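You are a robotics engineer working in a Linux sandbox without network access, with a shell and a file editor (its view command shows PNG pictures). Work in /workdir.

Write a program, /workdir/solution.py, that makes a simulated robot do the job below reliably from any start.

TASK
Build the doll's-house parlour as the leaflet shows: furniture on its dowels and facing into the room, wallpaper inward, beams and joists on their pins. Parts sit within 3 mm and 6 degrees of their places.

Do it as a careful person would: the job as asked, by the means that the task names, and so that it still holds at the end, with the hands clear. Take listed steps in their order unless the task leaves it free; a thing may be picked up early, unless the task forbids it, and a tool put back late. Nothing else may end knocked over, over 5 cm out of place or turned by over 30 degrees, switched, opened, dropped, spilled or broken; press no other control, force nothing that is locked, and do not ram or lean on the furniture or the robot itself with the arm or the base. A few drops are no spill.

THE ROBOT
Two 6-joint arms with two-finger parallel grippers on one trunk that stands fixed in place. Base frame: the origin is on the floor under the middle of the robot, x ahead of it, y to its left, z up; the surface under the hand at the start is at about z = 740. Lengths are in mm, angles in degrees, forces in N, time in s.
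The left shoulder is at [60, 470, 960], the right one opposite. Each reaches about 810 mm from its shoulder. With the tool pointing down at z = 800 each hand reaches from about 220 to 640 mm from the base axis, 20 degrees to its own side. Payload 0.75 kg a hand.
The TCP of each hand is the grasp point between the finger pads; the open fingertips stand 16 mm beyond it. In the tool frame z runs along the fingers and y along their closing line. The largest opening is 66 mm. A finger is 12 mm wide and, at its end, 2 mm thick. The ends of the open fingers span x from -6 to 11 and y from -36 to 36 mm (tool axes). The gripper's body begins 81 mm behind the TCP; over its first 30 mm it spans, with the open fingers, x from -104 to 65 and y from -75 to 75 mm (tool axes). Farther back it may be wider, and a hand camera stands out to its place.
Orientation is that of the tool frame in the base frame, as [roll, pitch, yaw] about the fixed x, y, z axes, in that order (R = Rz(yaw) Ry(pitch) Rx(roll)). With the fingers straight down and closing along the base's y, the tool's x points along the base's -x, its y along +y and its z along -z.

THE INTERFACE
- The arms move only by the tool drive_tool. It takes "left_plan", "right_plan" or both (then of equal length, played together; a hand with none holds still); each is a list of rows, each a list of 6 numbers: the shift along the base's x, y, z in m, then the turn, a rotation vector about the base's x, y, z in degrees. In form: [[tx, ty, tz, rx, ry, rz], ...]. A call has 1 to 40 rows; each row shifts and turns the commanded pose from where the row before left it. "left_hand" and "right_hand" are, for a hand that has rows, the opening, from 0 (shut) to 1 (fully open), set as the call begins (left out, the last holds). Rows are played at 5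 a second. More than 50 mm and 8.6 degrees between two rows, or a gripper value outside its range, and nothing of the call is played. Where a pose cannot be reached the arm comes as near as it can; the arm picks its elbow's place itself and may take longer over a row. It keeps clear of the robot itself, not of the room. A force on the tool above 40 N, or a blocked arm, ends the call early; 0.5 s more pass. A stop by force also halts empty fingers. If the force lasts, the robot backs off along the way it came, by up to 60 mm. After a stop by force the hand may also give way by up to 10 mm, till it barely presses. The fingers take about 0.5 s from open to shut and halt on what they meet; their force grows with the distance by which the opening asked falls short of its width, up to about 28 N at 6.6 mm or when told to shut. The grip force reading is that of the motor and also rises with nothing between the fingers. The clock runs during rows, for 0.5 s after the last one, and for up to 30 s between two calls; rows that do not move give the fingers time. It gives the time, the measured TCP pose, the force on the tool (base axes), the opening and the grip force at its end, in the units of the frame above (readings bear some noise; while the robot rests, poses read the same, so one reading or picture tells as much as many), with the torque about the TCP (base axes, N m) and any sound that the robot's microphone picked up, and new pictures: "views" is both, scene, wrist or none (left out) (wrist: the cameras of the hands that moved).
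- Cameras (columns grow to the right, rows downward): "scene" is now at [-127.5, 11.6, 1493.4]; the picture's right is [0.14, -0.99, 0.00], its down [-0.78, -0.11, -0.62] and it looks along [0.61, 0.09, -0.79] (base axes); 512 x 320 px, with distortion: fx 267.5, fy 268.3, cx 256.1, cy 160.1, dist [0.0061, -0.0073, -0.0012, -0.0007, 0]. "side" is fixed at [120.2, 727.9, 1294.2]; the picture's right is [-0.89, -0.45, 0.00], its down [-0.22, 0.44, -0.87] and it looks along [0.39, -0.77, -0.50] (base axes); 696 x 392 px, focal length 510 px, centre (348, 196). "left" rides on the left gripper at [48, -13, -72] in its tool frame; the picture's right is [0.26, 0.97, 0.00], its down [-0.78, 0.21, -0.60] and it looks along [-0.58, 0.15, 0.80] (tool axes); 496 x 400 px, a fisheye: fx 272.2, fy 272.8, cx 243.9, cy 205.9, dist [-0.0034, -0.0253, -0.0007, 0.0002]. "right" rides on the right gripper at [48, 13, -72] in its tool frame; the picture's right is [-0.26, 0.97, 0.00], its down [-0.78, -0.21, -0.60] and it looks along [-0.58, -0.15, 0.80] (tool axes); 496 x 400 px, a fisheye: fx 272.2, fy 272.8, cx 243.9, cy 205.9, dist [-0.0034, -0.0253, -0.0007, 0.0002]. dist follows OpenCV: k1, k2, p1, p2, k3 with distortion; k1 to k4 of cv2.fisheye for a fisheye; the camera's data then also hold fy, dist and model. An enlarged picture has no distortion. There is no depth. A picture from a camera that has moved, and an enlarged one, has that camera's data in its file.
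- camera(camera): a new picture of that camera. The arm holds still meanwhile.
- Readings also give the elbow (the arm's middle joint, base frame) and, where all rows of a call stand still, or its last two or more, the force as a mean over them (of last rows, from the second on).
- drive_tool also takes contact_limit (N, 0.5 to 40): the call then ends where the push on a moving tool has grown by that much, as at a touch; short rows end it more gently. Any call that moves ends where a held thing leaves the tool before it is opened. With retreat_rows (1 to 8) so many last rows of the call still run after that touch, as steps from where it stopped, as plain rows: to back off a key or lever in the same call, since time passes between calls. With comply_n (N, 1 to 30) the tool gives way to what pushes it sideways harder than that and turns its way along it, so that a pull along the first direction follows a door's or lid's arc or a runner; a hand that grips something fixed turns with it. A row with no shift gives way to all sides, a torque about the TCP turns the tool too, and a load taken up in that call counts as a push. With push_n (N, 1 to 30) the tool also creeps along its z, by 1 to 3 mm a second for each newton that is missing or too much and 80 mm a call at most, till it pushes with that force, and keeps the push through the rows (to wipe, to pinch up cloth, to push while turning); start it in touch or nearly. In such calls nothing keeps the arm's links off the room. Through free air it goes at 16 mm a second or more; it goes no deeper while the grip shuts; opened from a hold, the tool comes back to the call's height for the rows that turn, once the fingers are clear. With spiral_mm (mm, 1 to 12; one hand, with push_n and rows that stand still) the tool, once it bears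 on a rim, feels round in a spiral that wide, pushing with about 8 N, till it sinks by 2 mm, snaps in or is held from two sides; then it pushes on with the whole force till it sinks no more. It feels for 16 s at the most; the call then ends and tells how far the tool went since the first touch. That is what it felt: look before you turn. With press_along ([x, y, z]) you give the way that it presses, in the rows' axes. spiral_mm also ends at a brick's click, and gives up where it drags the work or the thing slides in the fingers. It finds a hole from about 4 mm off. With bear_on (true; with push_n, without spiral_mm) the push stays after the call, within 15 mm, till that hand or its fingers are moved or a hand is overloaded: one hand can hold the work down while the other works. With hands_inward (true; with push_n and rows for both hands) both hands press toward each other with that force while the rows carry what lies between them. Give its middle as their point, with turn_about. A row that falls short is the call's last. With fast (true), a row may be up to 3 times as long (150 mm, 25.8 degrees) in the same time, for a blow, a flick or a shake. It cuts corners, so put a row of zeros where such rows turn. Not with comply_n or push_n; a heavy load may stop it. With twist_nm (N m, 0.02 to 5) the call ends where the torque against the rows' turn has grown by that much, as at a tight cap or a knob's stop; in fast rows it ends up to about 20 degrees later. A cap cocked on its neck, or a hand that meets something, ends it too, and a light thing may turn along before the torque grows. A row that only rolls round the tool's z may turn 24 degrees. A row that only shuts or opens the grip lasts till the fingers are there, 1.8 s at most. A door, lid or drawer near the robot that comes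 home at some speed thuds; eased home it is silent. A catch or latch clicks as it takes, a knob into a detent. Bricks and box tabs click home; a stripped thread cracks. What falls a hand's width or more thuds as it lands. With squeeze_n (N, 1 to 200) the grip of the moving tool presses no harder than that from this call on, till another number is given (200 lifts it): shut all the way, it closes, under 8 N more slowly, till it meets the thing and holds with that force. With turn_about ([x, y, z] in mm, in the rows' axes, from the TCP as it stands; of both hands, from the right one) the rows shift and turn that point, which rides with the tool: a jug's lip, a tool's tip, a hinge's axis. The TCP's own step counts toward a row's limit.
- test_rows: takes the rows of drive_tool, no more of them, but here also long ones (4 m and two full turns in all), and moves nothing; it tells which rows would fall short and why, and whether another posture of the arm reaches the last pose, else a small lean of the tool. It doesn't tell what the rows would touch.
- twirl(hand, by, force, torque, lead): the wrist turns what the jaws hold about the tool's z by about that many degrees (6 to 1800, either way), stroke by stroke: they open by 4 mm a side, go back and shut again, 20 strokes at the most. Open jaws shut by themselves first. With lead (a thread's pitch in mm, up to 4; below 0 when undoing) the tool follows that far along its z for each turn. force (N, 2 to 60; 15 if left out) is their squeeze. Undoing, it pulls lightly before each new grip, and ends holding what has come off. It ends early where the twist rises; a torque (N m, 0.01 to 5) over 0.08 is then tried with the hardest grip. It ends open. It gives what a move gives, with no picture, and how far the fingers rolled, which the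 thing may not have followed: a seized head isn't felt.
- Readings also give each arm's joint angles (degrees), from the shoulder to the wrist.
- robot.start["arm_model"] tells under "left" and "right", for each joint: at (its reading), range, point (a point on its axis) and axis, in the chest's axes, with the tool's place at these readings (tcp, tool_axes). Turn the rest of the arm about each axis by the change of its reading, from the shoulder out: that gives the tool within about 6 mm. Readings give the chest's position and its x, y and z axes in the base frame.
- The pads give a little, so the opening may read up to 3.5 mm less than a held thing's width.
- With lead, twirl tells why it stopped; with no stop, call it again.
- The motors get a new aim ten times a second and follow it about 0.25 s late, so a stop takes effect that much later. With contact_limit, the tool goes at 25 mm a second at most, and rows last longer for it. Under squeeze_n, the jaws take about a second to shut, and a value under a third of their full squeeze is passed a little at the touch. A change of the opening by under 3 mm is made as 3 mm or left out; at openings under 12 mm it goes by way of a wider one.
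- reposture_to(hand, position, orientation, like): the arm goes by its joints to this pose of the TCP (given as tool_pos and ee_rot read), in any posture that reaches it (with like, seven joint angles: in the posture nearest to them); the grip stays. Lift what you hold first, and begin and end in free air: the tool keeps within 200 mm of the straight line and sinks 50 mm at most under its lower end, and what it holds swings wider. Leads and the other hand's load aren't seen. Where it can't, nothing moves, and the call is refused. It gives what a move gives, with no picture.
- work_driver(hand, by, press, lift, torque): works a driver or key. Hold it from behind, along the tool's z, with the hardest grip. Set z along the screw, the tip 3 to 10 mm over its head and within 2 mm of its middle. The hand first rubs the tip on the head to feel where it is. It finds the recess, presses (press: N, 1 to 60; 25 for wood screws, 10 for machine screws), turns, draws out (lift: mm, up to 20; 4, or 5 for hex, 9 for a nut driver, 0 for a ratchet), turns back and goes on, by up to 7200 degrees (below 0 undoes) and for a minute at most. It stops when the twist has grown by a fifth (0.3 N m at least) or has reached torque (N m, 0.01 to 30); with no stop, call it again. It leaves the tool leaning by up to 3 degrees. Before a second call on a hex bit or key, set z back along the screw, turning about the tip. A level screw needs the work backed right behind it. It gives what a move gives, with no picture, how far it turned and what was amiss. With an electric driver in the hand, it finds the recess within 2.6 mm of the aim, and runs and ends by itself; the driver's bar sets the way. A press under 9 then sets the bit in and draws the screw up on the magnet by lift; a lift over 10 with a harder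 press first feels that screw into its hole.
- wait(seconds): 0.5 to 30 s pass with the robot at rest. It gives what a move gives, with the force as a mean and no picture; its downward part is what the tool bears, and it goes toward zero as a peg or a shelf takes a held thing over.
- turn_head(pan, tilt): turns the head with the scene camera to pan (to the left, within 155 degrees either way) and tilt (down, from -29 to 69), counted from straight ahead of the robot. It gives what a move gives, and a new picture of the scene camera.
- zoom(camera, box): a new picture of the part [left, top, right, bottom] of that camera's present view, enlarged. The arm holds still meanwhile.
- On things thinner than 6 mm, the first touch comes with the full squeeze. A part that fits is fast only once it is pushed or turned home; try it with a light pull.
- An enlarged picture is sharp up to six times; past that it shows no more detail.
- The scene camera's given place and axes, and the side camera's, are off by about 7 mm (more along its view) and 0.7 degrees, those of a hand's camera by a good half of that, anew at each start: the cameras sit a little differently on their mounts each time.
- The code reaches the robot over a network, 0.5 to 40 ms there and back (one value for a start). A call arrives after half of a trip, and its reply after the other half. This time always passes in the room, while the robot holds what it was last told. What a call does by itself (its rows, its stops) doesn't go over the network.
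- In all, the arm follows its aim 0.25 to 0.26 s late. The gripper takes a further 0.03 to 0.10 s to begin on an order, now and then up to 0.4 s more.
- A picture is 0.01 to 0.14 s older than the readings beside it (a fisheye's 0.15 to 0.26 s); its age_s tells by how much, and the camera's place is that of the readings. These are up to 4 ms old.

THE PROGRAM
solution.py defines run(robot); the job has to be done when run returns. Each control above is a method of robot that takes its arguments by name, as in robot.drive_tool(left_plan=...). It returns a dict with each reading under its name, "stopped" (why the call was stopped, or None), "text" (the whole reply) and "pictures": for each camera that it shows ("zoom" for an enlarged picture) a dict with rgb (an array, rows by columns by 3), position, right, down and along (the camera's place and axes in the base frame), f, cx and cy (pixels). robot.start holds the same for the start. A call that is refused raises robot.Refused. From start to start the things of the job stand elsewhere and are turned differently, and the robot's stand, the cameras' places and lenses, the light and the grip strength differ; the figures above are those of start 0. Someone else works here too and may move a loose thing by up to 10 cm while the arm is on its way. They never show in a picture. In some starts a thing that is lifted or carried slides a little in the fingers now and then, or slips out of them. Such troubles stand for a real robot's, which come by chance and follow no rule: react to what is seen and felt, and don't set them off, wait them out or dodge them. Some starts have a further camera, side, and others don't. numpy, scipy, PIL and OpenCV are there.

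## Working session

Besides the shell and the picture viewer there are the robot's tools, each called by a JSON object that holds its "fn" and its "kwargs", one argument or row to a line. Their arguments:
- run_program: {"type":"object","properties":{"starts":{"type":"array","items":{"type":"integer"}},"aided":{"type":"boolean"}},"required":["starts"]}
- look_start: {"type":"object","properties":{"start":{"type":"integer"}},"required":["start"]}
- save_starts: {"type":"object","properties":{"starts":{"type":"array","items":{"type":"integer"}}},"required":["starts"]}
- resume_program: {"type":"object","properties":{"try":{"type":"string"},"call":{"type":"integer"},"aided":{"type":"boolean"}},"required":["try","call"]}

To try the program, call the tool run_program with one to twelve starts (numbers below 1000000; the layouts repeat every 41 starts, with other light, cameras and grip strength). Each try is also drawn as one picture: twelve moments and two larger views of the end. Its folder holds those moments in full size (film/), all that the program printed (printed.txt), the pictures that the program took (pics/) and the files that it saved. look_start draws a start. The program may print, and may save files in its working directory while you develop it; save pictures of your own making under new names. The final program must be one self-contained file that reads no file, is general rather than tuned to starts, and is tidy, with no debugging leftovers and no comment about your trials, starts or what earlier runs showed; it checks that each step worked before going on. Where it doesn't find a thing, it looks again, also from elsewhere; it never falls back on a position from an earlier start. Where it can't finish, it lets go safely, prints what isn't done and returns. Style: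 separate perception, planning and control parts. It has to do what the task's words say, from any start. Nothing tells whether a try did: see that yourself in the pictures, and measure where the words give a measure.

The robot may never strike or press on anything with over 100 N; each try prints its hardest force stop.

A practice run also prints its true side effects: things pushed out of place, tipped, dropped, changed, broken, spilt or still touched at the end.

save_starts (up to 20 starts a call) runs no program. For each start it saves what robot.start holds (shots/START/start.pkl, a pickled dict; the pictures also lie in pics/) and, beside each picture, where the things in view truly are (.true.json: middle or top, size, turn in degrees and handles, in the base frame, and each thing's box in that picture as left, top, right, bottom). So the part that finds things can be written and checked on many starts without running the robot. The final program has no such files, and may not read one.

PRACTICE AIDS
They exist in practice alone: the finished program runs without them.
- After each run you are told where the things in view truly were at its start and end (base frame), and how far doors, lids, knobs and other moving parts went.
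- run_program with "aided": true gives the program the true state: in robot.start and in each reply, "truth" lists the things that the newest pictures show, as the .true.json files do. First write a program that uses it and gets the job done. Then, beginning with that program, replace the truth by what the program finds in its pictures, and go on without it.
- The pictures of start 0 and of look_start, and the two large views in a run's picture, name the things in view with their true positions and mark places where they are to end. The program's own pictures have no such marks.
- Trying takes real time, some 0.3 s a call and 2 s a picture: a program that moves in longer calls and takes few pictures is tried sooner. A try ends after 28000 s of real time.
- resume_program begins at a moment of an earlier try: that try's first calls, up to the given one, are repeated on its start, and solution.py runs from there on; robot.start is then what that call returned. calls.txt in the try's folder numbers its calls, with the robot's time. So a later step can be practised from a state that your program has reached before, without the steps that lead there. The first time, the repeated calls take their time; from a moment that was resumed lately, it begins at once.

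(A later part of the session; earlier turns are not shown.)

{"fn": "run_program", "kwargs": {
  "starts": [205,207,208,211,212,213,216,218,222,229,230,232],
  "aided": true
}}

```text
start 205: the program ran to its end; ended at 906 s after 463 calls; force stops 0; side effects: none; picture: runs/045_start205/film.png
truly, at the start (base frame, mm): model fireplace middle [436.0, -81.0, 776.0], turned 46.0 degrees; model dresser middle [442.0, -399.0, 779.0], turned 26.0 degrees; model longcase clock middle [468.0, -332.0, 792.0], turned -90.0 degrees; round model table middle [380.0, -183.0, 766.0], turned -89.0 degrees; model armchair middle [444.0, -211.0, 772.0], turned -165.0 degrees; slotted corner post middle [415.0, 370.0, 819.0], turned -90.0 degrees; slotted corner post middle [415.0, 318.0, 819.0], turned -90.0 degrees; slotted corner post middle [415.0, 266.0, 819.0], turned -90.0 degrees; slotted corner post middle [415.0, 214.0, 819.0], turned -90.0 degrees; long wall panel middle [656.0, 292.0, 804.0], turned -90.0 degrees; window wall panel middle [587.0, 292.0, 804.0], turned -90.0 degrees; door wall panel middle [513.0, 292.0, 804.0], turned -90.0 degrees; long ceiling beam middle [662.0, -255.0, 767.0], turned -90.0 degrees; pale ceiling joist middle [566.0, -256.0, 762.0], turned -90.0 degrees; long ceiling beam middle [614.0, -255.0, 767.0], turned -90.0 degrees; pale ceiling joist middle [524.0, -255.0, 762.0], turned -90.0 degrees
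truly, at the end (base frame, mm): model fireplace middle [353.0, -80.0, 776.0], turned 46.0 degrees; model dresser middle [442.0, -399.0, 779.0], turned 26.0 degrees; model longcase clock middle [384.0, -332.0, 792.0], turned -90.0 degrees; round model table middle [296.0, -182.0, 766.0], turned -89.0 degrees; model armchair middle [361.0, -210.0, 772.0], turned -165.0 degrees; slotted corner post middle [542.0, -80.0, 823.0], turned -90.0 degrees; slotted corner post middle [412.0, 120.0, 823.0], turned -90.0 degrees; slotted corner post middle [412.0, -80.0, 823.0], turned 90.0 degrees; slotted corner post middle [543.0, 120.0, 823.0], turned 90.0 degrees; long wall panel middle [542.0, 20.0, 822.0], turned -90.0 degrees; window wall panel middle [478.0, 120.0, 822.0], turned 0.0 degrees; door wall panel middle [477.0, -80.0, 822.0], turned 180.0 degrees; long ceiling beam middle [580.0, -254.0, 767.0], turned -89.0 degrees; pale ceiling joist middle [483.0, -255.0, 762.0], turned -90.0 degrees; long ceiling beam middle [531.0, -255.0, 767.0], turned -89.0 degrees; pale ceiling joist middle [440.0, -255.0, 762.0], turned -90.0 degrees
['long d1 ok', 'wind d1 ok', 'door d1 ok'] c463 cpu 213 wall 1708

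start 207: the program ran to its end; ended at 915 s after 444 calls; force stops 0; side effects: none; picture: runs/045_start207/film.png
truly, at the start (base frame, mm): model fireplace middle [585.0, -152.0, 776.0], turned -24.0 degrees; model dresser middle [304.0, -490.0, 749.0], turned -179.0 degrees; model longcase clock middle [368.0, -382.0, 792.0], turned -90.0 degrees; round model table middle [339.0, -206.0, 766.0], turned 51.0 degrees; model armchair middle [396.0, -453.0, 762.0], turned 161.0 degrees; slotted corner post middle [315.0, 320.0, 819.0], turned -90.0 degrees; slotted corner post middle [315.0, 268.0, 819.0], turned -90.0 degrees; slotted corner post middle [315.0, 216.0, 819.0], turned -90.0 degrees; slotted corner post middle [315.0, 164.0, 819.0], turned -90.0 degrees; long wall panel middle [556.0, 242.0, 804.0], turned -90.0 degrees; window wall panel middle [487.0, 242.0, 804.0], turned -90.0 degrees; door wall panel middle [413.0, 242.0, 804.0], turned -90.0 degrees; long ceiling beam middle [562.0, -305.0, 767.0], turned -90.0 degrees; pale ceiling joist middle [466.0, -306.0, 762.0], turned -90.0 degrees; long ceiling beam middle [514.0, -305.0, 767.0], turned -90.0 degrees; pale ceiling joist middle [423.0, -305.0, 762.0], turned -90.0 degrees
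truly, at the end (base frame, mm): model fireplace middle [585.0, -152.0, 776.0], turned -24.0 degrees; model dresser middle [304.0, -490.0, 749.0], turned -179.0 degrees; model longcase clock middle [368.0, -382.0, 792.0], turned -90.0 degrees; round model table middle [339.0, -206.0, 766.0], turned 51.0 degrees; model armchair middle [396.0, -453.0, 762.0], turned 161.0 degrees; slotted corner post middle [395.0, 70.0, 823.0], turned -90.0 degrees; slotted corner post middle [395.0, -130.0, 823.0], turned -91.0 degrees; slotted corner post middle [525.0, -131.0, 823.0], turned 180.0 degrees; slotted corner post middle [526.0, 69.0, 823.0], turned 180.0 degrees; long wall panel middle [524.0, -32.0, 822.0], turned -90.0 degrees; window wall panel middle [387.0, 362.0, 758.0], turned -129.0 degrees; door wall panel middle [412.0, 242.0, 804.0], turned -90.0 degrees; long ceiling beam middle [562.0, -305.0, 767.0], turned -90.0 degrees; pale ceiling joist middle [466.0, -306.0, 762.0], turned -90.0 degrees; long ceiling beam middle [514.0, -305.0, 767.0], turned -90.0 degrees; pale ceiling joist middle [423.0, -305.0, 762.0], turned -90.0 degrees
wind the window wall lies otherwise than was thought
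wind the window wall has shifted in the fingers
['long d1 ok', 'wind d1 FAIL', 'door d0 FAIL'] c444 cpu 238 wall 1709

start 208: the program ran to its end; ended at 860 s after 380 calls; force stops 0; side effects: rb table on the floor; picture: runs/045_start208/film.png
truly, at the start (base frame, mm): model fireplace middle [310.0, -231.0, 776.0], turned 38.0 degrees; model dresser middle [426.0, -526.0, 789.0], turned -2.0 degrees; model longcase clock middle [368.0, -482.0, 792.0], turned -90.0 degrees; round model table middle [280.0, -145.0, 766.0], turned -117.0 degrees; model armchair middle [342.0, -546.0, 768.0], turned -108.0 degrees; slotted corner post middle [315.0, 220.0, 819.0], turned -90.0 degrees; slotted corner post middle [315.0, 168.0, 819.0], turned -90.0 degrees; slotted corner post middle [315.0, 116.0, 819.0], turned -90.0 degrees; slotted corner post middle [315.0, 64.0, 819.0], turned -90.0 degrees; long wall panel middle [556.0, 142.0, 804.0], turned -90.0 degrees; window wall panel middle [487.0, 142.0, 804.0], turned -90.0 degrees; door wall panel middle [413.0, 142.0, 804.0], turned -90.0 degrees; long ceiling beam middle [562.0, -405.0, 767.0], turned -90.0 degrees; pale ceiling joist middle [466.0, -406.0, 762.0], turned -90.0 degrees; long ceiling beam middle [514.0, -405.0, 767.0], turned -90.0 degrees; pale ceiling joist middle [423.0, -405.0, 762.0], turned -90.0 degrees
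truly, at the end (base frame, mm): model fireplace middle [311.0, -231.0, 776.0], turned 38.0 degrees; model dresser middle [426.0, -526.0, 789.0], turned -2.0 degrees; model longcase clock middle [368.0, -482.0, 792.0], turned -90.0 degrees; round model table middle [-137.0, -227.0, 18.0], turned -135.0 degrees; model armchair middle [342.0, -547.0, 768.0], turned -108.0 degrees; slotted corner post middle [395.0, -30.0, 823.0], turned -87.0 degrees; slotted corner post middle [394.0, -230.0, 823.0], turned -90.0 degrees; slotted corner post middle [525.0, -230.0, 823.0], turned -90.0 degrees; slotted corner post middle [524.0, -30.0, 823.0], turned 179.0 degrees; long wall panel middle [523.0, -129.0, 822.0], turned -90.0 degrees; window wall panel middle [487.0, 142.0, 804.0], turned -90.0 degrees; door wall panel middle [412.0, 142.0, 804.0], turned -90.0 degrees; long ceiling beam middle [562.0, -405.0, 767.0], turned -90.0 degrees; pale ceiling joist middle [466.0, -406.0, 762.0], turned -90.0 degrees; long ceiling beam middle [514.0, -405.0, 767.0], turned -90.0 degrees; pale ceiling joist middle [423.0, -405.0, 762.0], turned -90.0 degrees
At the post: the post does not show in the right hand
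At the post: the post does not show in the right hand
long the right arm fell short
['long d1 ok', 'wind d0 FAIL', 'door d0 FAIL'] c380 cpu 272 wall 1685

start 211: the program ran to its end; ended at 879 s after 455 calls; force stops 0; side effects: none; picture: runs/045_start211/film.png
truly, at the start (base frame, mm): model fireplace middle [413.0, -266.0, 776.0], turned -144.0 degrees; model dresser middle [392.0, -396.0, 789.0], turned -20.0 degrees; model longcase clock middle [468.0, -432.0, 792.0], turned -90.0 degrees; round model table middle [378.0, -194.0, 766.0], turned -168.0 degrees; model armchair middle [397.0, -447.0, 772.0], turned 104.0 degrees; slotted corner post middle [415.0, 270.0, 819.0], turned -90.0 degrees; slotted corner post middle [415.0, 218.0, 819.0], turned -90.0 degrees; slotted corner post middle [415.0, 166.0, 819.0], turned -90.0 degrees; slotted corner post middle [415.0, 114.0, 819.0], turned -90.0 degrees; long wall panel middle [656.0, 192.0, 804.0], turned -90.0 degrees; window wall panel middle [587.0, 192.0, 804.0], turned -90.0 degrees; door wall panel middle [513.0, 192.0, 804.0], turned -90.0 degrees; long ceiling beam middle [662.0, -355.0, 767.0], turned -90.0 degrees; pale ceiling joist middle [566.0, -356.0, 762.0], turned -90.0 degrees; long ceiling beam middle [614.0, -355.0, 767.0], turned -90.0 degrees; pale ceiling joist middle [524.0, -355.0, 762.0], turned -90.0 degrees
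truly, at the end (base frame, mm): model fireplace middle [330.0, -266.0, 776.0], turned -144.0 degrees; model dresser middle [309.0, -396.0, 789.0], turned -20.0 degrees; model longcase clock middle [385.0, -432.0, 792.0], turned -90.0 degrees; round model table middle [295.0, -194.0, 766.0], turned -168.0 degrees; model armchair middle [314.0, -447.0, 772.0], turned 104.0 degrees; slotted corner post middle [541.0, 21.0, 823.0], turned 0.0 degrees; slotted corner post middle [410.0, 21.0, 823.0], turned -90.0 degrees; slotted corner post middle [411.0, -179.0, 823.0], turned -89.0 degrees; slotted corner post middle [542.0, -179.0, 823.0], turned -90.0 degrees; long wall panel middle [541.0, -79.0, 822.0], turned -90.0 degrees; window wall panel middle [475.0, 21.0, 822.0], turned 0.0 degrees; door wall panel middle [477.0, -179.0, 822.0], turned -180.0 degrees; long ceiling beam middle [581.0, -354.0, 767.0], turned -90.0 degrees; pale ceiling joist middle [483.0, -355.0, 762.0], turned -90.0 degrees; long ceiling beam middle [532.0, -354.0, 767.0], turned -90.0 degrees; pale ceiling joist middle [441.0, -355.0, 762.0], turned -90.0 degrees
long the window wall has been moved
['long d1 ok', 'wind d1 ok', 'door d1 ok'] c455 cpu 230 wall 1685

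start 212: the program ran to its end; ended at 1024 s after 528 calls; force stops 0; side effects: none; picture: runs/045_start212/film.png
truly, at the start (base frame, mm): model fireplace middle [436.0, -138.0, 776.0], turned -27.0 degrees; model dresser middle [477.0, -465.0, 779.0], turned 113.0 degrees; model longcase clock middle [518.0, -382.0, 792.0], turned -90.0 degrees; round model table middle [442.0, -33.0, 766.0], turned 109.0 degrees; model armchair middle [622.0, -420.0, 772.0], turned -112.0 degrees; slotted corner post middle [465.0, 320.0, 819.0], turned -90.0 degrees; slotted corner post middle [465.0, 268.0, 819.0], turned -90.0 degrees; slotted corner post middle [465.0, 216.0, 819.0], turned -90.0 degrees; slotted corner post middle [465.0, 164.0, 819.0], turned -90.0 degrees; long wall panel middle [706.0, 242.0, 804.0], turned -90.0 degrees; window wall panel middle [637.0, 242.0, 804.0], turned -90.0 degrees; door wall panel middle [563.0, 242.0, 804.0], turned -90.0 degrees; long ceiling beam middle [712.0, -305.0, 767.0], turned -90.0 degrees; pale ceiling joist middle [616.0, -306.0, 762.0], turned -90.0 degrees; long ceiling beam middle [664.0, -305.0, 767.0], turned -90.0 degrees; pale ceiling joist middle [574.0, -305.0, 762.0], turned -90.0 degrees
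truly, at the end (base frame, mm): model fireplace middle [353.0, -138.0, 776.0], turned -27.0 degrees; model dresser middle [477.0, -465.0, 779.0], turned 113.0 degrees; model longcase clock middle [435.0, -382.0, 792.0], turned -90.0 degrees; round model table middle [359.0, -33.0, 766.0], turned 109.0 degrees; model armchair middle [539.0, -419.0, 772.0], turned -108.0 degrees; slotted corner post middle [609.0, 147.0, 759.0], turned -70.0 degrees; slotted corner post middle [463.0, -129.0, 823.0], turned -90.0 degrees; slotted corner post middle [462.0, 70.0, 823.0], turned 92.0 degrees; slotted corner post middle [603.0, -119.0, 828.0], turned -180.0 degrees; long wall panel middle [621.0, 243.0, 804.0], turned -90.0 degrees; window wall panel middle [555.0, 242.0, 804.0], turned -90.0 degrees; door wall panel middle [479.0, 242.0, 804.0], turned -90.0 degrees; long ceiling beam middle [630.0, -304.0, 767.0], turned -90.0 degrees; pale ceiling joist middle [533.0, -306.0, 762.0], turned -90.0 degrees; long ceiling beam middle [585.0, -301.0, 767.0], turned -100.0 degrees; pale ceiling joist middle [490.0, -305.0, 762.0], turned -90.0 degrees
long the long wall has shifted in the fingers
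['long d1 FAIL', 'wind d0 FAIL', 'door d0 FAIL'] c528 cpu 270 wall 2027

start 213: the program ran to its end; ended at 890 s after 404 calls; force stops 0; side effects: none; picture: runs/045_start213/film.png
truly, at the start (base frame, mm): model fireplace middle [309.0, -52.0, 776.0], turned -136.0 degrees; model dresser middle [304.0, -440.0, 763.0], turned -88.0 degrees; model longcase clock middle [368.0, -332.0, 792.0], turned -90.0 degrees; round model table middle [283.0, -196.0, 766.0], turned 45.0 degrees; model armchair middle [369.0, -410.0, 762.0], turned 131.0 degrees; slotted corner post middle [315.0, 370.0, 819.0], turned -90.0 degrees; slotted corner post middle [315.0, 318.0, 819.0], turned -90.0 degrees; slotted corner post middle [315.0, 266.0, 819.0], turned -90.0 degrees; slotted corner post middle [315.0, 214.0, 819.0], turned -90.0 degrees; long wall panel middle [556.0, 292.0, 804.0], turned -90.0 degrees; window wall panel middle [487.0, 292.0, 804.0], turned -90.0 degrees; door wall panel middle [413.0, 292.0, 804.0], turned -90.0 degrees; long ceiling beam middle [562.0, -255.0, 767.0], turned -90.0 degrees; pale ceiling joist middle [466.0, -256.0, 762.0], turned -90.0 degrees; long ceiling beam middle [514.0, -255.0, 767.0], turned -90.0 degrees; pale ceiling joist middle [423.0, -255.0, 762.0], turned -90.0 degrees
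truly, at the end (base frame, mm): model fireplace middle [309.0, -52.0, 776.0], turned -136.0 degrees; model dresser middle [304.0, -440.0, 763.0], turned -88.0 degrees; model longcase clock middle [368.0, -332.0, 792.0], turned -90.0 degrees; round model table middle [283.0, -196.0, 766.0], turned 45.0 degrees; model armchair middle [369.0, -410.0, 762.0], turned 131.0 degrees; slotted corner post middle [395.0, 120.0, 823.0], turned -90.0 degrees; slotted corner post middle [396.0, -80.0, 823.0], turned 91.0 degrees; slotted corner post middle [526.0, -80.0, 823.0], turned 90.0 degrees; slotted corner post middle [525.0, 120.0, 823.0], turned 90.0 degrees; long wall panel middle [599.0, 140.0, 773.0], turned -88.0 degrees; window wall panel middle [459.0, 120.0, 822.0], turned 0.0 degrees; door wall panel middle [259.0, 151.0, 753.0], turned -74.0 degrees; long ceiling beam middle [562.0, -255.0, 767.0], turned -90.0 degrees; pale ceiling joist middle [466.0, -256.0, 762.0], turned -90.0 degrees; long ceiling beam middle [514.0, -255.0, 767.0], turned -90.0 degrees; pale ceiling joist middle [423.0, -255.0, 762.0], turned -90.0 degrees
long no way to bring a long wall to its place
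long no way to bring a long wall to its place
long no way to bring a long wall to its place
['long d1 FAIL', 'wind d1 ok', 'door d1 FAIL'] c404 cpu 230 wall 1562

start 216: the program ran to its end; ended at 847 s after 343 calls; force stops 0; side effects: rb right on the floor; picture: runs/045_start216/film.png
truly, at the start (base frame, mm): model fireplace middle [705.0, -249.0, 766.0], turned 95.0 degrees; model dresser middle [441.0, -492.0, 749.0], turned -165.0 degrees; model longcase clock middle [468.0, -382.0, 792.0], turned -90.0 degrees; round model table middle [355.0, -195.0, 758.0], turned 96.0 degrees; model armchair middle [522.0, -425.0, 772.0], turned 124.0 degrees; slotted corner post middle [415.0, 320.0, 819.0], turned -90.0 degrees; slotted corner post middle [415.0, 268.0, 819.0], turned -90.0 degrees; slotted corner post middle [415.0, 216.0, 819.0], turned -90.0 degrees; slotted corner post middle [415.0, 164.0, 819.0], turned -90.0 degrees; long wall panel middle [656.0, 242.0, 804.0], turned -90.0 degrees; window wall panel middle [587.0, 242.0, 804.0], turned -90.0 degrees; door wall panel middle [513.0, 242.0, 804.0], turned -90.0 degrees; long ceiling beam middle [662.0, -305.0, 767.0], turned -90.0 degrees; pale ceiling joist middle [566.0, -306.0, 762.0], turned -90.0 degrees; long ceiling beam middle [614.0, -305.0, 767.0], turned -90.0 degrees; pale ceiling joist middle [524.0, -305.0, 762.0], turned -90.0 degrees
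truly, at the end (base frame, mm): model fireplace middle [705.0, -249.0, 766.0], turned 95.0 degrees; model dresser middle [441.0, -492.0, 749.0], turned -165.0 degrees; model longcase clock middle [468.0, -382.0, 792.0], turned -90.0 degrees; round model table middle [355.0, -195.0, 758.0], turned 96.0 degrees; model armchair middle [522.0, -425.0, 772.0], turned 124.0 degrees; slotted corner post middle [625.0, 70.0, 823.0], turned 0.0 degrees; slotted corner post middle [495.0, 70.0, 823.0], turned -90.0 degrees; slotted corner post middle [496.0, -130.0, 823.0], turned 91.0 degrees; slotted corner post middle [626.0, -130.0, 823.0], turned -179.0 degrees; long wall panel middle [656.0, 242.0, 804.0], turned -90.0 degrees; window wall panel middle [706.0, 77.0, 753.0], turned -168.0 degrees; door wall panel middle [595.0, -353.0, 2.0], turned 159.0 degrees; long ceiling beam middle [662.0, -305.0, 767.0], turned -90.0 degrees; pale ceiling joist middle [566.0, -306.0, 762.0], turned -90.0 degrees; long ceiling beam middle [614.0, -305.0, 767.0], turned -90.0 degrees; pale ceiling joist middle [524.0, -305.0, 762.0], turned -90.0 degrees
long no way to bring a long wall to its place
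long no way to bring a long wall to its place
long no way to bring a long wall to its place
wind no way to bring a window wall to its place
wind no way to bring a window wall to its place
wind no way to bring a window wall to its place
door no door wall was found
Stopped: lost
['long d0 FAIL', 'wind d1 FAIL', 'door d1 FAIL'] c343 cpu 265 wall 1510

start 218: the program ran to its end; ended at 842 s after 421 calls; force stops 0; side effects: none; picture: runs/045_start218/film.png
truly, at the start (base frame, mm): model fireplace middle [375.0, -42.0, 776.0], turned -26.0 degrees; model dresser middle [401.0, -212.0, 789.0], turned -147.0 degrees; model longcase clock middle [418.0, -332.0, 792.0], turned -90.0 degrees; round model table middle [347.0, -133.0, 766.0], turned 42.0 degrees; model armchair middle [413.0, -398.0, 762.0], turned -3.0 degrees; slotted corner post middle [365.0, 370.0, 819.0], turned -90.0 degrees; slotted corner post middle [365.0, 318.0, 819.0], turned -90.0 degrees; slotted corner post middle [365.0, 266.0, 819.0], turned -90.0 degrees; slotted corner post middle [365.0, 214.0, 819.0], turned -90.0 degrees; long wall panel middle [606.0, 292.0, 804.0], turned -90.0 degrees; window wall panel middle [537.0, 292.0, 804.0], turned -90.0 degrees; door wall panel middle [463.0, 292.0, 804.0], turned -90.0 degrees; long ceiling beam middle [612.0, -255.0, 767.0], turned -90.0 degrees; pale ceiling joist middle [516.0, -256.0, 762.0], turned -90.0 degrees; long ceiling beam middle [564.0, -255.0, 767.0], turned -90.0 degrees; pale ceiling joist middle [474.0, -255.0, 762.0], turned -90.0 degrees
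truly, at the end (base frame, mm): model fireplace middle [340.0, -41.0, 776.0], turned -26.0 degrees; model dresser middle [365.0, -211.0, 789.0], turned -147.0 degrees; model longcase clock middle [382.0, -331.0, 792.0], turned -90.0 degrees; round model table middle [312.0, -132.0, 766.0], turned 41.0 degrees; model armchair middle [413.0, -398.0, 762.0], turned -3.0 degrees; slotted corner post middle [541.0, -79.0, 823.0], turned -88.0 degrees; slotted corner post middle [409.0, 120.0, 823.0], turned -88.0 degrees; slotted corner post middle [411.0, -80.0, 823.0], turned 91.0 degrees; slotted corner post middle [459.0, 166.0, 759.0], turned 92.0 degrees; long wall panel middle [540.0, 21.0, 822.0], turned -90.0 degrees; window wall panel middle [474.0, 121.0, 822.0], turned 0.0 degrees; door wall panel middle [428.0, 293.0, 804.0], turned -90.0 degrees; long ceiling beam middle [577.0, -254.0, 767.0], turned -90.0 degrees; pale ceiling joist middle [480.0, -255.0, 762.0], turned -90.0 degrees; long ceiling beam middle [529.0, -254.0, 767.0], turned -90.0 degrees; pale ceiling joist middle [438.0, -254.0, 762.0], turned -90.0 degrees
['long d1 ok', 'wind d1 ok', 'door d0 FAIL'] c421 cpu 203 wall 1617

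start 222: the program ran to its end; ended at 853 s after 339 calls; force stops 0; side effects: rb fire on the floor; picture: runs/045_start222/film.png
truly, at the start (base frame, mm): model fireplace middle [400.0, -151.0, 776.0], turned -61.0 degrees; model dresser middle [502.0, -582.0, 749.0], turned -21.0 degrees; model longcase clock middle [468.0, -482.0, 792.0], turned -90.0 degrees; round model table middle [419.0, -322.0, 766.0], turned -23.0 degrees; model armchair middle [441.0, -566.0, 762.0], turned 62.0 degrees; slotted corner post middle [415.0, 220.0, 819.0], turned -90.0 degrees; slotted corner post middle [415.0, 168.0, 819.0], turned -90.0 degrees; slotted corner post middle [415.0, 116.0, 819.0], turned -90.0 degrees; slotted corner post middle [415.0, 64.0, 819.0], turned -90.0 degrees; long wall panel middle [656.0, 142.0, 804.0], turned -90.0 degrees; window wall panel middle [587.0, 142.0, 804.0], turned -90.0 degrees; door wall panel middle [513.0, 142.0, 804.0], turned -90.0 degrees; long ceiling beam middle [662.0, -405.0, 767.0], turned -90.0 degrees; pale ceiling joist middle [566.0, -406.0, 762.0], turned -90.0 degrees; long ceiling beam middle [614.0, -405.0, 767.0], turned -90.0 degrees; pale ceiling joist middle [524.0, -405.0, 762.0], turned -90.0 degrees
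truly, at the end (base frame, mm): model fireplace middle [384.0, -622.0, 9.0], turned 121.0 degrees; model dresser middle [502.0, -582.0, 749.0], turned -21.0 degrees; model longcase clock middle [387.0, -482.0, 792.0], turned -90.0 degrees; round model table middle [337.0, -322.0, 766.0], turned -23.0 degrees; model armchair middle [441.0, -566.0, 762.0], turned 62.0 degrees; slotted corner post middle [412.0, -30.0, 823.0], turned -89.0 degrees; slotted corner post middle [413.0, -230.0, 823.0], turned -180.0 degrees; slotted corner post middle [543.0, -229.0, 823.0], turned -90.0 degrees; slotted corner post middle [542.0, -29.0, 823.0], turned -180.0 degrees; long wall panel middle [541.0, -129.0, 822.0], turned -90.0 degrees; window wall panel middle [506.0, 142.0, 804.0], turned -90.0 degrees; door wall panel middle [429.0, 142.0, 804.0], turned -90.0 degrees; long ceiling beam middle [582.0, -404.0, 767.0], turned -89.0 degrees; pale ceiling joist middle [484.0, -405.0, 762.0], turned -90.0 degrees; long ceiling beam middle [533.0, -404.0, 767.0], turned -90.0 degrees; pale ceiling joist middle [442.0, -405.0, 762.0], turned -90.0 degrees
['long d1 ok', 'wind d0 FAIL', 'door d0 FAIL'] c339 cpu 310 wall 1647

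start 229: the program ran to its end; ended at 780 s after 344 calls; force stops 0; side effects: none; picture: runs/045_start229/film.png
truly, at the start (base frame, mm): model fireplace middle [346.0, -299.0, 776.0], turned 102.0 degrees; model dresser middle [361.0, -440.0, 789.0], turned 173.0 degrees; model longcase clock middle [418.0, -432.0, 792.0], turned -90.0 degrees; round model table middle [334.0, -216.0, 766.0], turned -37.0 degrees; model armchair middle [408.0, -326.0, 772.0], turned -171.0 degrees; slotted corner post middle [365.0, 270.0, 819.0], turned -90.0 degrees; slotted corner post middle [365.0, 218.0, 819.0], turned -90.0 degrees; slotted corner post middle [365.0, 166.0, 819.0], turned -90.0 degrees; slotted corner post middle [365.0, 114.0, 819.0], turned -90.0 degrees; long wall panel middle [606.0, 192.0, 804.0], turned -90.0 degrees; window wall panel middle [537.0, 192.0, 804.0], turned -90.0 degrees; door wall panel middle [463.0, 192.0, 804.0], turned -90.0 degrees; long ceiling beam middle [612.0, -355.0, 767.0], turned -90.0 degrees; pale ceiling joist middle [516.0, -356.0, 762.0], turned -90.0 degrees; long ceiling beam middle [564.0, -355.0, 767.0], turned -90.0 degrees; pale ceiling joist middle [473.0, -355.0, 762.0], turned -90.0 degrees
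truly, at the end (base frame, mm): model fireplace middle [307.0, -299.0, 776.0], turned 102.0 degrees; model dresser middle [322.0, -440.0, 789.0], turned 173.0 degrees; model longcase clock middle [379.0, -432.0, 792.0], turned -90.0 degrees; round model table middle [295.0, -216.0, 766.0], turned -37.0 degrees; model armchair middle [369.0, -326.0, 772.0], turned -171.0 degrees; slotted corner post middle [536.0, 21.0, 823.0], turned 0.0 degrees; slotted corner post middle [406.0, 21.0, 823.0], turned -92.0 degrees; slotted corner post middle [406.0, -179.0, 823.0], turned -180.0 degrees; slotted corner post middle [536.0, -179.0, 823.0], turned -90.0 degrees; long wall panel middle [492.0, 148.0, 769.0], turned -92.0 degrees; window wall panel middle [119.0, 97.0, 96.0], turned -52.0 degrees; door wall panel middle [424.0, 192.0, 804.0], turned -90.0 degrees; long ceiling beam middle [573.0, -355.0, 767.0], turned -90.0 degrees; pale ceiling joist middle [477.0, -356.0, 762.0], turned -90.0 degrees; long ceiling beam middle [525.0, -355.0, 767.0], turned -90.0 degrees; pale ceiling joist middle [435.0, -355.0, 762.0], turned -90.0 degrees
long no clear way for the right hand
long no clear way for the right hand
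long no clear way for the right hand
wind the fingers missed the window wall
wind no window wall was found
wind no window wall was found
Stopped: lost
['long d1 FAIL', 'wind d1 FAIL'] c344 cpu 241 wall 1529

start 230: the program ran to its end; ended at 774 s after 392 calls; force stops 0; side effects: none; picture: runs/045_start230/film.png
truly, at the start (base frame, mm): model fireplace middle [417.0, -100.0, 776.0], turned -110.0 degrees; model dresser middle [382.0, -537.0, 749.0], turned 174.0 degrees; model longcase clock middle [468.0, -432.0, 792.0], turned -90.0 degrees; round model table middle [435.0, -266.0, 766.0], turned 34.0 degrees; model armchair middle [501.0, -495.0, 768.0], turned 52.0 degrees; slotted corner post middle [415.0, 270.0, 819.0], turned -90.0 degrees; slotted corner post middle [415.0, 218.0, 819.0], turned -90.0 degrees; slotted corner post middle [415.0, 166.0, 819.0], turned -90.0 degrees; slotted corner post middle [415.0, 114.0, 819.0], turned -90.0 degrees; long wall panel middle [656.0, 192.0, 804.0], turned -90.0 degrees; window wall panel middle [587.0, 192.0, 804.0], turned -90.0 degrees; door wall panel middle [513.0, 192.0, 804.0], turned -90.0 degrees; long ceiling beam middle [662.0, -355.0, 767.0], turned -90.0 degrees; pale ceiling joist middle [566.0, -356.0, 762.0], turned -90.0 degrees; long ceiling beam middle [614.0, -355.0, 767.0], turned -90.0 degrees; pale ceiling joist middle [523.0, -355.0, 762.0], turned -90.0 degrees
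truly, at the end (base frame, mm): model fireplace middle [417.0, -100.0, 776.0], turned -110.0 degrees; model dresser middle [382.0, -537.0, 749.0], turned 174.0 degrees; model longcase clock middle [468.0, -432.0, 792.0], turned -90.0 degrees; round model table middle [435.0, -266.0, 766.0], turned 34.0 degrees; model armchair middle [501.0, -495.0, 768.0], turned 52.0 degrees; slotted corner post middle [494.0, -181.0, 823.0], turned 180.0 degrees; slotted corner post middle [494.0, 20.0, 823.0], turned -180.0 degrees; slotted corner post middle [624.0, -181.0, 823.0], turned -177.0 degrees; slotted corner post middle [624.0, 20.0, 823.0], turned -90.0 degrees; long wall panel middle [657.0, 192.0, 804.0], turned -90.0 degrees; window wall panel middle [560.0, 20.0, 822.0], turned 0.0 degrees; door wall panel middle [559.0, -181.0, 822.0], turned -180.0 degrees; long ceiling beam middle [662.0, -355.0, 767.0], turned -90.0 degrees; pale ceiling joist middle [566.0, -356.0, 762.0], turned -90.0 degrees; long ceiling beam middle [614.0, -355.0, 767.0], turned -90.0 degrees; pale ceiling joist middle [523.0, -355.0, 762.0], turned -90.0 degrees
long no way to bring a long wall to its place
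long no way to bring a long wall to its place
long no way to bring a long wall to its place
door the door wall lies otherwise than was thought
['long d0 FAIL', 'wind d1 ok', 'door d1 ok'] c392 cpu 199 wall 1458

start 232: the program ran to its end; ended at 816 s after 411 calls; force stops 0; side effects: none; picture: runs/045_start232/film.png
truly, at the start (base frame, mm): model fireplace middle [331.0, -14.0, 776.0], turned 10.0 degrees; model dresser middle [406.0, -379.0, 789.0], turned 28.0 degrees; model longcase clock middle [418.0, -332.0, 792.0], turned -90.0 degrees; round model table middle [347.0, -85.0, 766.0], turned 156.0 degrees; model armchair middle [337.0, -404.0, 767.0], turned 52.0 degrees; slotted corner post middle [365.0, 370.0, 819.0], turned -90.0 degrees; slotted corner post middle [365.0, 318.0, 819.0], turned -90.0 degrees; slotted corner post middle [365.0, 266.0, 819.0], turned -90.0 degrees; slotted corner post middle [365.0, 214.0, 819.0], turned -90.0 degrees; long wall panel middle [606.0, 292.0, 804.0], turned -90.0 degrees; window wall panel middle [537.0, 292.0, 804.0], turned -90.0 degrees; door wall panel middle [463.0, 292.0, 804.0], turned -90.0 degrees; long ceiling beam middle [612.0, -255.0, 767.0], turned -90.0 degrees; pale ceiling joist middle [516.0, -256.0, 762.0], turned -90.0 degrees; long ceiling beam middle [564.0, -255.0, 767.0], turned -90.0 degrees; pale ceiling joist middle [473.0, -255.0, 762.0], turned -90.0 degrees
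truly, at the end (base frame, mm): model fireplace middle [331.0, -14.0, 776.0], turned 10.0 degrees; model dresser middle [406.0, -379.0, 789.0], turned 28.0 degrees; model longcase clock middle [418.0, -332.0, 792.0], turned -90.0 degrees; round model table middle [347.0, -85.0, 766.0], turned 156.0 degrees; model armchair middle [337.0, -404.0, 767.0], turned 52.0 degrees; slotted corner post middle [574.0, -80.0, 823.0], turned -90.0 degrees; slotted corner post middle [444.0, -79.0, 823.0], turned 90.0 degrees; slotted corner post middle [444.0, 121.0, 823.0], turned 90.0 degrees; slotted corner post middle [574.0, 120.0, 823.0], turned 180.0 degrees; long wall panel middle [573.0, 21.0, 822.0], turned -90.0 degrees; window wall panel middle [508.0, 121.0, 822.0], turned 0.0 degrees; door wall panel middle [508.0, -80.0, 822.0], turned -180.0 degrees; long ceiling beam middle [612.0, -255.0, 767.0], turned -90.0 degrees; pale ceiling joist middle [516.0, -256.0, 762.0], turned -90.0 degrees; long ceiling beam middle [564.0, -255.0, 767.0], turned -90.0 degrees; pale ceiling joist middle [473.0, -255.0, 762.0], turned -90.0 degrees
['long d1 ok', 'wind d1 ok', 'door d1 ok'] c411 cpu 195 wall 1447
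```

```bash
cd /workdir; cat dev/lg.sh dev/l2.sh; for s in 208 222 218; do echo == $s; grep -E "PART|PRINT|DROP|SEARCH|SURVEY|GONE|FITTED|INSPECT|plan |LAY" runs/045_start$s/log.txt | cut -c1-200 | head -60; done
```

```text
#!/bin/sh
# lg.sh RUN START
cd /workdir; cat runs/$1_start$2/log.txt | cut -c1-190 | grep -v "^  File\|^    ~\|^    r=f" | sed 's/np.float64//g; s/  */ /g; s/\[ /[/g; s/ \]/]/g'
#!/bin/sh
cd /workdir; dev/lg.sh $1 $2 | awk -v k=$3 '/^DROP/{n++} n==k' | grep -v "route\|look\|KIT\|rec[0-9]\|SPYERR\|^ ~\|^TypeE\|^$\|FALL#" | sed 's/ d \[[^]]*\] (/ (/' | cut -c1-165
== 208
 SEARCH table (array([-180. ,  -15. ,   16.5]), 'lean 0 yaw 6') c10
 SEARCH fireplace (array([-149.9, -101.1,   25.9]), 'lean 0 yaw 38') c11
 SEARCH clock (array([ -92.2, -352.1,   42.4]), 'lean 0 yaw -89') c12
 SEARCH armchair (array([-118. , -417.2,   17. ]), 'lean 17 yaw -108') c13
 SEARCH dresser (array([ -34.2, -396.2,   39.5]), 'lean 0 yaw -3') c14
PART post c28 cpu 41 wall 148
 plan post 1.1 ['r w18 at[ 0  0 48] tilt30 az89']  6.8s
 plan post 2.9 ['r w18 at[ 0  0 85] tilt30 az90']  5.6s
 plan post 4.1 ['l w18 at[ 0  0 85] tilt60 az1']  5.5s
 plan post 3.6 ['l w18 at[ 0  0 77] tilt60 az-89']  3.4s
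 plan post -0.4 ['r w18 at[ 0  0 47] tilt30 az89']  1.6s
PRINT At the post: the post does not show in the right hand
PART post c44 cpu 57 wall 246
 plan post -0.4 ['r w18 at[-1  0 47] tilt30 az88']  0.7s
 FITTED post [-0.57 -0.2  -0.95] lean 0.3 t 158 c65
PART post c71 cpu 77 wall 368
 plan post 1.1 ['r w18 at[ 0  0 48] tilt30 az90']  1.4s
 plan post 3.2 ['r w18 at[ 0  0 92] tilt40 az90']  1.0s
 plan post 5.7 ['l w18 at[ 0  0 85] tilt40 az1', 'r w18 at[ 0  0 25] tilt60 az-180']  0.9s
PRINT At the post: the post does not show in the right hand
PART post c86 cpu 85 wall 420
 plan post -0.5 ['r w18 at[-1  0 48] tilt30 az89']  1.1s
 FITTED post [-0.27 -0.28 -0.53] lean 0.4 t 240 c104
PART post c110 cpu 111 wall 541
 plan post 1.0 ['l w18 at[ 0  0 48] tilt20 az90']  4.3s
 plan post 5.7 ['l w18 at[ 0  0 85] tilt40 az1', 'r w18 at[ 0  0 25] tilt60 az-180']  3.9s
 plan post 1.0 ['l w18 at[ 0  0 48] tilt20 az-89']  3.1s
 plan post 1.1 ['r w18 at[ 0  0 40] tilt40 az90']  1.8s
 plan post -0.5 ['l w18 at[-1  0 46] tilt20 az-93']  1.4s
 FITTED post [-0.34 -0.21  0.09] lean 0.3 t 312 c143
PART post c149 cpu 127 wall 666
 plan post 1.1 ['r w18 at[ 0  0 40] tilt40 az90']  4.4s
 plan post -0.5 ['r w18 at[-1  0 42] tilt41 az91']  2.2s
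 FITTED post [-0.26  0.01 -0.47] lean 0.1 t 381 c178
PART long wall c188 cpu 148 wall 812
 plan long wall 8.1 ['l w4 at[-26   0  99] tilt70 az-90', 'r w4 at[26  0 99] tilt40 az90']  7.7s
 plan long wall 7.3 ['l w4 at[-27   0  99] tilt70 az-91', 'r w4 at[26  0 99] tilt40 az90']  4.6s
 plan long wall 2.4 ['r w4 at[27  1 96] tilt41 az148']  1.3s
DROP long wall row 5 of 13 from [-66.  35. 233.] lean 11
  GONE [('table', array([-180.,  -15.,   17.]))]
   rec36 table GONE ERR [417.1  82.4 748.5] tilt 0/75 yaw 6/-135
 SEARCH long wall (array([-78.6, -19.9,  30.5]), 'lean 91 yaw 171') c230
 SEARCH table None c230
 SURVEY long wall True 3 [-70. -22.  22.] ERR [ 0.8  0.2 -0.2] tilt 91/89 yaw 171/-9 c235
 SEARCH table None c236
 SEARCH table None c237
 SEARCH table None c238
 SEARCH table None c239
 SEARCH table None c240
 SEARCH table None c241
 SEARCH table None c243
 SEARCH table None c244
 SEARCH table None c245
 SEARCH table None c246
 SEARCH table None c247
 SEARCH table None c248
PART long wall c249 cpu 208 wall 1142
 plan long wall 20.6 ['SCOOP r w4 at[-85   0  -2] tilt89 az81', 'l w4 at[-78   0  93] tilt90 az-90', 'r w4 at[26  0 99] tilt40 az90']  7.4s
 plan long wall 11.2 ['r w4 at[-85   0   1] tilt61 az79', 'l w4 at[-78   0  93] tilt90 az-90', 'r w4 at[26  0 99] tilt40 az90']  5.1s
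 plan long wall 7.2 ['l w4 at[-74  -1  98] tilt52 az-119', 'r w4 at[26  0 99] tilt40 az90']  1.7s
== 222
 SEARCH table (array([-141.2, -192.1,   16.6]), 'lean 0 yaw 0') c10
 SEARCH fireplace (array([-160.1,  -20.9,   25.9]), 'lean 0 yaw -61') c11
 SEARCH clock (array([ -92.3, -352.1,   42.4]), 'lean 0 yaw -89') c12
 SEARCH armchair (array([-118.9, -436.4,   11.9]), 'lean 0 yaw 62') c13
 SEARCH dresser (array([ -57.9, -452.3,   -1.2]), 'lean 90 yaw -21') c14
PART post c57 cpu 28 wall 276
 plan post 1.1 ['r w18 at[ 0  0 40] tilt40 az90']  2.8s
 plan post 3.1 ['r w18 at[ 0  0 92] tilt40 az90']  2.6s
 plan post 4.9 ['l w18 at[  0   0 100] tilt70 az1']  3.8s
 plan post 5.0 ['l w18 at[  0   0 100] tilt70 az-89']  3.0s
 plan post -0.6 ['r w18 at[-1  0 41] tilt41 az90']  0.6s
 FITTED post [-0.22  0.49 -0.96] lean 0.2 t 185 c91
PART post c97 cpu 52 wall 435
 plan post 1.1 ['r w18 at[ 0  0 40] tilt40 az90']  1.3s
 plan post 3.5 ['r w18 at[ 0  0 92] tilt40 az91']  1.0s
 plan post 5.7 ['l w18 at[ 0  0 92] tilt80 az-89', 'r w18 at[ 0  0 25] tilt60 az90']  1.2s
 plan post -0.6 ['r w18 at[ 0  0 40] tilt40 az90']  1.2s
 FITTED post [ 0.06  0.01 -0.47] lean 0.2 t 269 c131
PART post c137 cpu 78 wall 577
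 plan post 1.0 ['l w18 at[ 0  0 48] tilt20 az91']  4.9s
 plan post 4.7 ['l w18 at[ 0  0 92] tilt80 az-89', 'r w18 at[ 0  0 25] tilt50 az90']  4.4s
 plan post 1.0 ['l w18 at[ 0  0 48] tilt20 az-89']  4.1s
 plan post 1.1 ['r w18 at[ 0  0 33] tilt50 az91']  3.4s
 plan post -0.5 ['l w18 at[-1  0 47] tilt20 az-91']  1.7s
 FITTED post [-0.17  0.19  0.34] lean 0.2 t 337 c166
PART post c172 cpu 96 wall 701
 plan post 1.1 ['r w18 at[ 0  0 33] tilt50 az91']  4.0s
 plan post -0.7 ['r w18 at[ 1  0 32] tilt51 az91']  1.5s
 FITTED post [-0.16  0.37  0.02] lean 0.3 t 416 c205
PART long wall c215 cpu 113 wall 857
 plan long wall 8.0 ['l w4 at[-26   0  99] tilt79 az-89', 'r w4 at[26  0 99] tilt40 az90']  2.3s
 plan long wall 7.2 ['l w4 at[-26   0  99] tilt80 az-91', 'r w4 at[26  0 99] tilt40 az90']  2.9s
 plan long wall 3.3 ['r w4 at[28  1 96] tilt59 az91']  1.7s
DROP long wall row 3 of 13 from [-132.   75.  213.] lean 25
  GONE [('fireplace', array([-160.,  -21.,   26.]))]
   rec25 fireplace GONE ERR [-65.7 471.  766.9] tilt 0/90 yaw -61/121
 SEARCH long wall (array([-152.5,   91.1,   12.7]), 'lean 89 yaw -93') c259
 SEARCH fireplace None c260
 SURVEY long wall True 3 [-150.   91.    9.] ERR [-0.2 -0.5 -0.1] tilt 89/90 yaw -93/-93 c265
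 SEARCH fireplace None c266
 SEARCH fireplace None c267
 SEARCH fireplace None c268
 SEARCH fireplace None c269
 SEARCH fireplace None c270
 SEARCH fireplace None c271
 SEARCH fireplace None c273
 SEARCH fireplace None c274
 SEARCH fireplace None c275
 SEARCH fireplace None c276
 SEARCH fireplace None c277
 SEARCH fireplace None c278
PART long wall c279 cpu 288 wall 1471
 plan long wall 14.3 ['SCOOP l w4 at[-92   0  99] tilt86 az-93', 'r w4 at[26  0 99] tilt40 az90']  2.8s
 plan long wall 8.0 ['l w4 at[-93   1  97] tilt42 az-94', 'r w4 at[26  0 99] tilt40 az90']  3.1s
 plan long wall 2.6 ['r w4 at[28  1 97] tilt59 az91']  1.0s
 FITTED long wall [-0.01  0.89 -0.5 ] lean 0.2 t 840 c337
PRINT ['long d1 ok', 'wind d0 FAIL', 'door d0 FAIL'] c339 cpu 310 wall 1647
== 218
 SEARCH table (array([-163.1, -153.1,   16.5]), 'lean 0 yaw 0') c10
 SEARCH fireplace (array([-135.1,  -61.9,   25.9]), 'lean 0 yaw -26') c11
 SEARCH clock (array([ -92.4, -352. ,   42.5]), 'lean 0 yaw -90') c12
 SEARCH armchair (array([ -97.1, -418.3,   12. ]), 'lean 0 yaw -3') c13
 SEARCH dresser (array([-109.1, -231.9,   39.4]), 'lean 0 yaw -147') c14
PART post c52 cpu 25 wall 195
 plan post 1.0 ['l w18 at[ 0  0 48] tilt20 az90']  3.8s
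 plan post 1.8 ['l w18 at[ 0  0 62] tilt10 az-88']  3.3s
 plan post 1.7 ['l w18 at[ 0  0 62] tilt10 az-88']  4.5s
 plan post 1.0 ['l w18 at[ 0  0 48] tilt10 az-89']  3.3s
 plan post -0.5 ['l w18 at[ 0  0 46] tilt19 az91']  0.5s
 FITTED post [-0.14 -0.06 -0.42] lean 0.2 t 157 c81
PART post c87 cpu 40 wall 320
 plan post 5.7 ['l w18 at[ 0  0 92] tilt60 az90', 'r w18 at[ 0  0 25] tilt60 az-90']  1.0s
 plan post 5.8 ['l w18 at[ 0  0 92] tilt30 az90', 'r w18 at[ 0  0 25] tilt60 az-90']  1.0s
 plan post 5.7 ['l w18 at[ 0  0 92] tilt80 az-89', 'r w18 at[ 0  0 25] tilt60 az90']  1.0s
 plan post 5.3 ['l w18 at[-1  0 92] tilt80 az-90', 'r w18 at[ 0  0 25] tilt60 az90']  0.5s
 plan post 0.2 ['r w18 at[ 0  0 24] tilt54 az108']  1.0s
 FITTED post [ 0.21  0.08 -0.15] lean 0.2 t 251 c131
PART post c137 cpu 59 wall 488
 plan post 1.0 ['l w18 at[ 0  0 48] tilt20 az90']  3.6s
 plan post 1.2 ['l w18 at[ 0  0 48] tilt30 az-89']  2.7s
 plan post 1.0 ['l w18 at[ 0  0 48] tilt20 az-89']  1.6s
 plan post 1.1 ['l w18 at[ 0  0 40] tilt40 az90']  1.3s
 plan post -0.5 ['l w18 at[ 0  0 49] tilt19 az-93']  1.9s
 FITTED post [-0.47  0.21  0.28] lean 0.3 t 318 c167
PART post c173 cpu 76 wall 607
 plan post 1.1 ['l w18 at[ 0  0 48] tilt30 az90']  2.3s
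 plan post -0.5 ['l w18 at[-1  0 46] tilt30 az91']  2.6s
 FITTED post [ 0.54 -0.53 -0.11] lean 0.0 t 416 c205
PART long wall c215 cpu 111 wall 816
 plan long wall 4.6 ['l w4 at[-13   0  99] tilt50 az-92']  3.1s
 plan long wall 2.9 ['l w4 at[-14   0  99] tilt50 az-91']  5.1s
DROP long wall row 10 of 13 from [ 64.  -1. 233.] lean 0
  GONE [('post', array([ 65., 100.,  73.]))]
   rec12 post GONE ERR [ 3.2 -7.7 -1.4] tilt 0/7 yaw 91/90
 INSPECT post {'clear': np.True_, 'absent': np.False_} [ 63.95 100.95  18.8 ] c239
 SEARCH long wall None c246
 SURVEY long wall True 3 [66.  0. 74.] ERR [-0.3 -0.2 -1.2] tilt 3/4 yaw -87/-87 c251
PART long wall c251 cpu 130 wall 944
 INSPECT long wall {'clear': np.True_, 'absent': np.False_} [70.05  2.84 21.37] c256
 plan long wall 5.7 ['l w4 at[-39   0  99] tilt38 az-82']  2.4s
 plan long wall 3.8 ['l w4 at[-42   0  96] tilt39 az-82']  4.7s
 FITTED long wall [0.24 0.27 0.63] lean 0.1 t 615 c299
  GONE [('post', array([ 62., 108.,  73.]))]
   rec15 post GONE ERR [ 78.2 -37.9  64.4] tilt 7/90 yaw 90/92
 SEARCH post (array([-16.5, 145.7,   8.8]), 'lean 90 yaw -43') c312
PART window wall c316 cpu 154 wall 1216
 plan window wall 3.6 ['l w4 at[40  0 68] tilt20 az-97']  3.6s
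 plan window wall 1.7 ['l w4 at[41  0 69] tilt21 az-103']  2.1s
DROP window wall row 5 of 19 from [ 25. 260. 164.] lean 10
 SEARCH window wall (array([ 63.5, 293.4,  20.5]), 'lean 84 yaw -44') c343
 SURVEY window wall True 2 [ 66. 294.  17.] ERR [-0.3 -0.3 -0.8] tilt 83/83 yaw -44/-44 c346
PART window wall c346 cpu 169 wall 1311
 plan window wall 13.7 ['SCOOP l w4 at[-57   0  73] tilt85 az-44', 'r w4 at[-52   0  10] tilt160 az180', 'l w4 at[40  0 68] tilt20 az0']  2.6s
 plan window wall 10.3 ['l w4 at[-53   0  71] tilt64 az-42', 'r w4 at[-52   0  10] tilt160 az180', 'l w4 at[40  0 68] tilt20 az0']  5.7s
 plan window wall 6.6 ['r w4 at[-51   0   9] tilt77 az113', 'l w4 at[40  0 68] tilt20 az0']  4.2s
 plan window wall 1.6 ['l w4 at[41  0 68] tilt88 az-88']  3.1s
 FITTED window wall [-0.53 -0.02 -0.65] lean 0.2 t 833 c419
PRINT ['long d1 ok', 'wind d1 ok', 'door d0 FAIL'] c421 cpu 203 wall 1617
```

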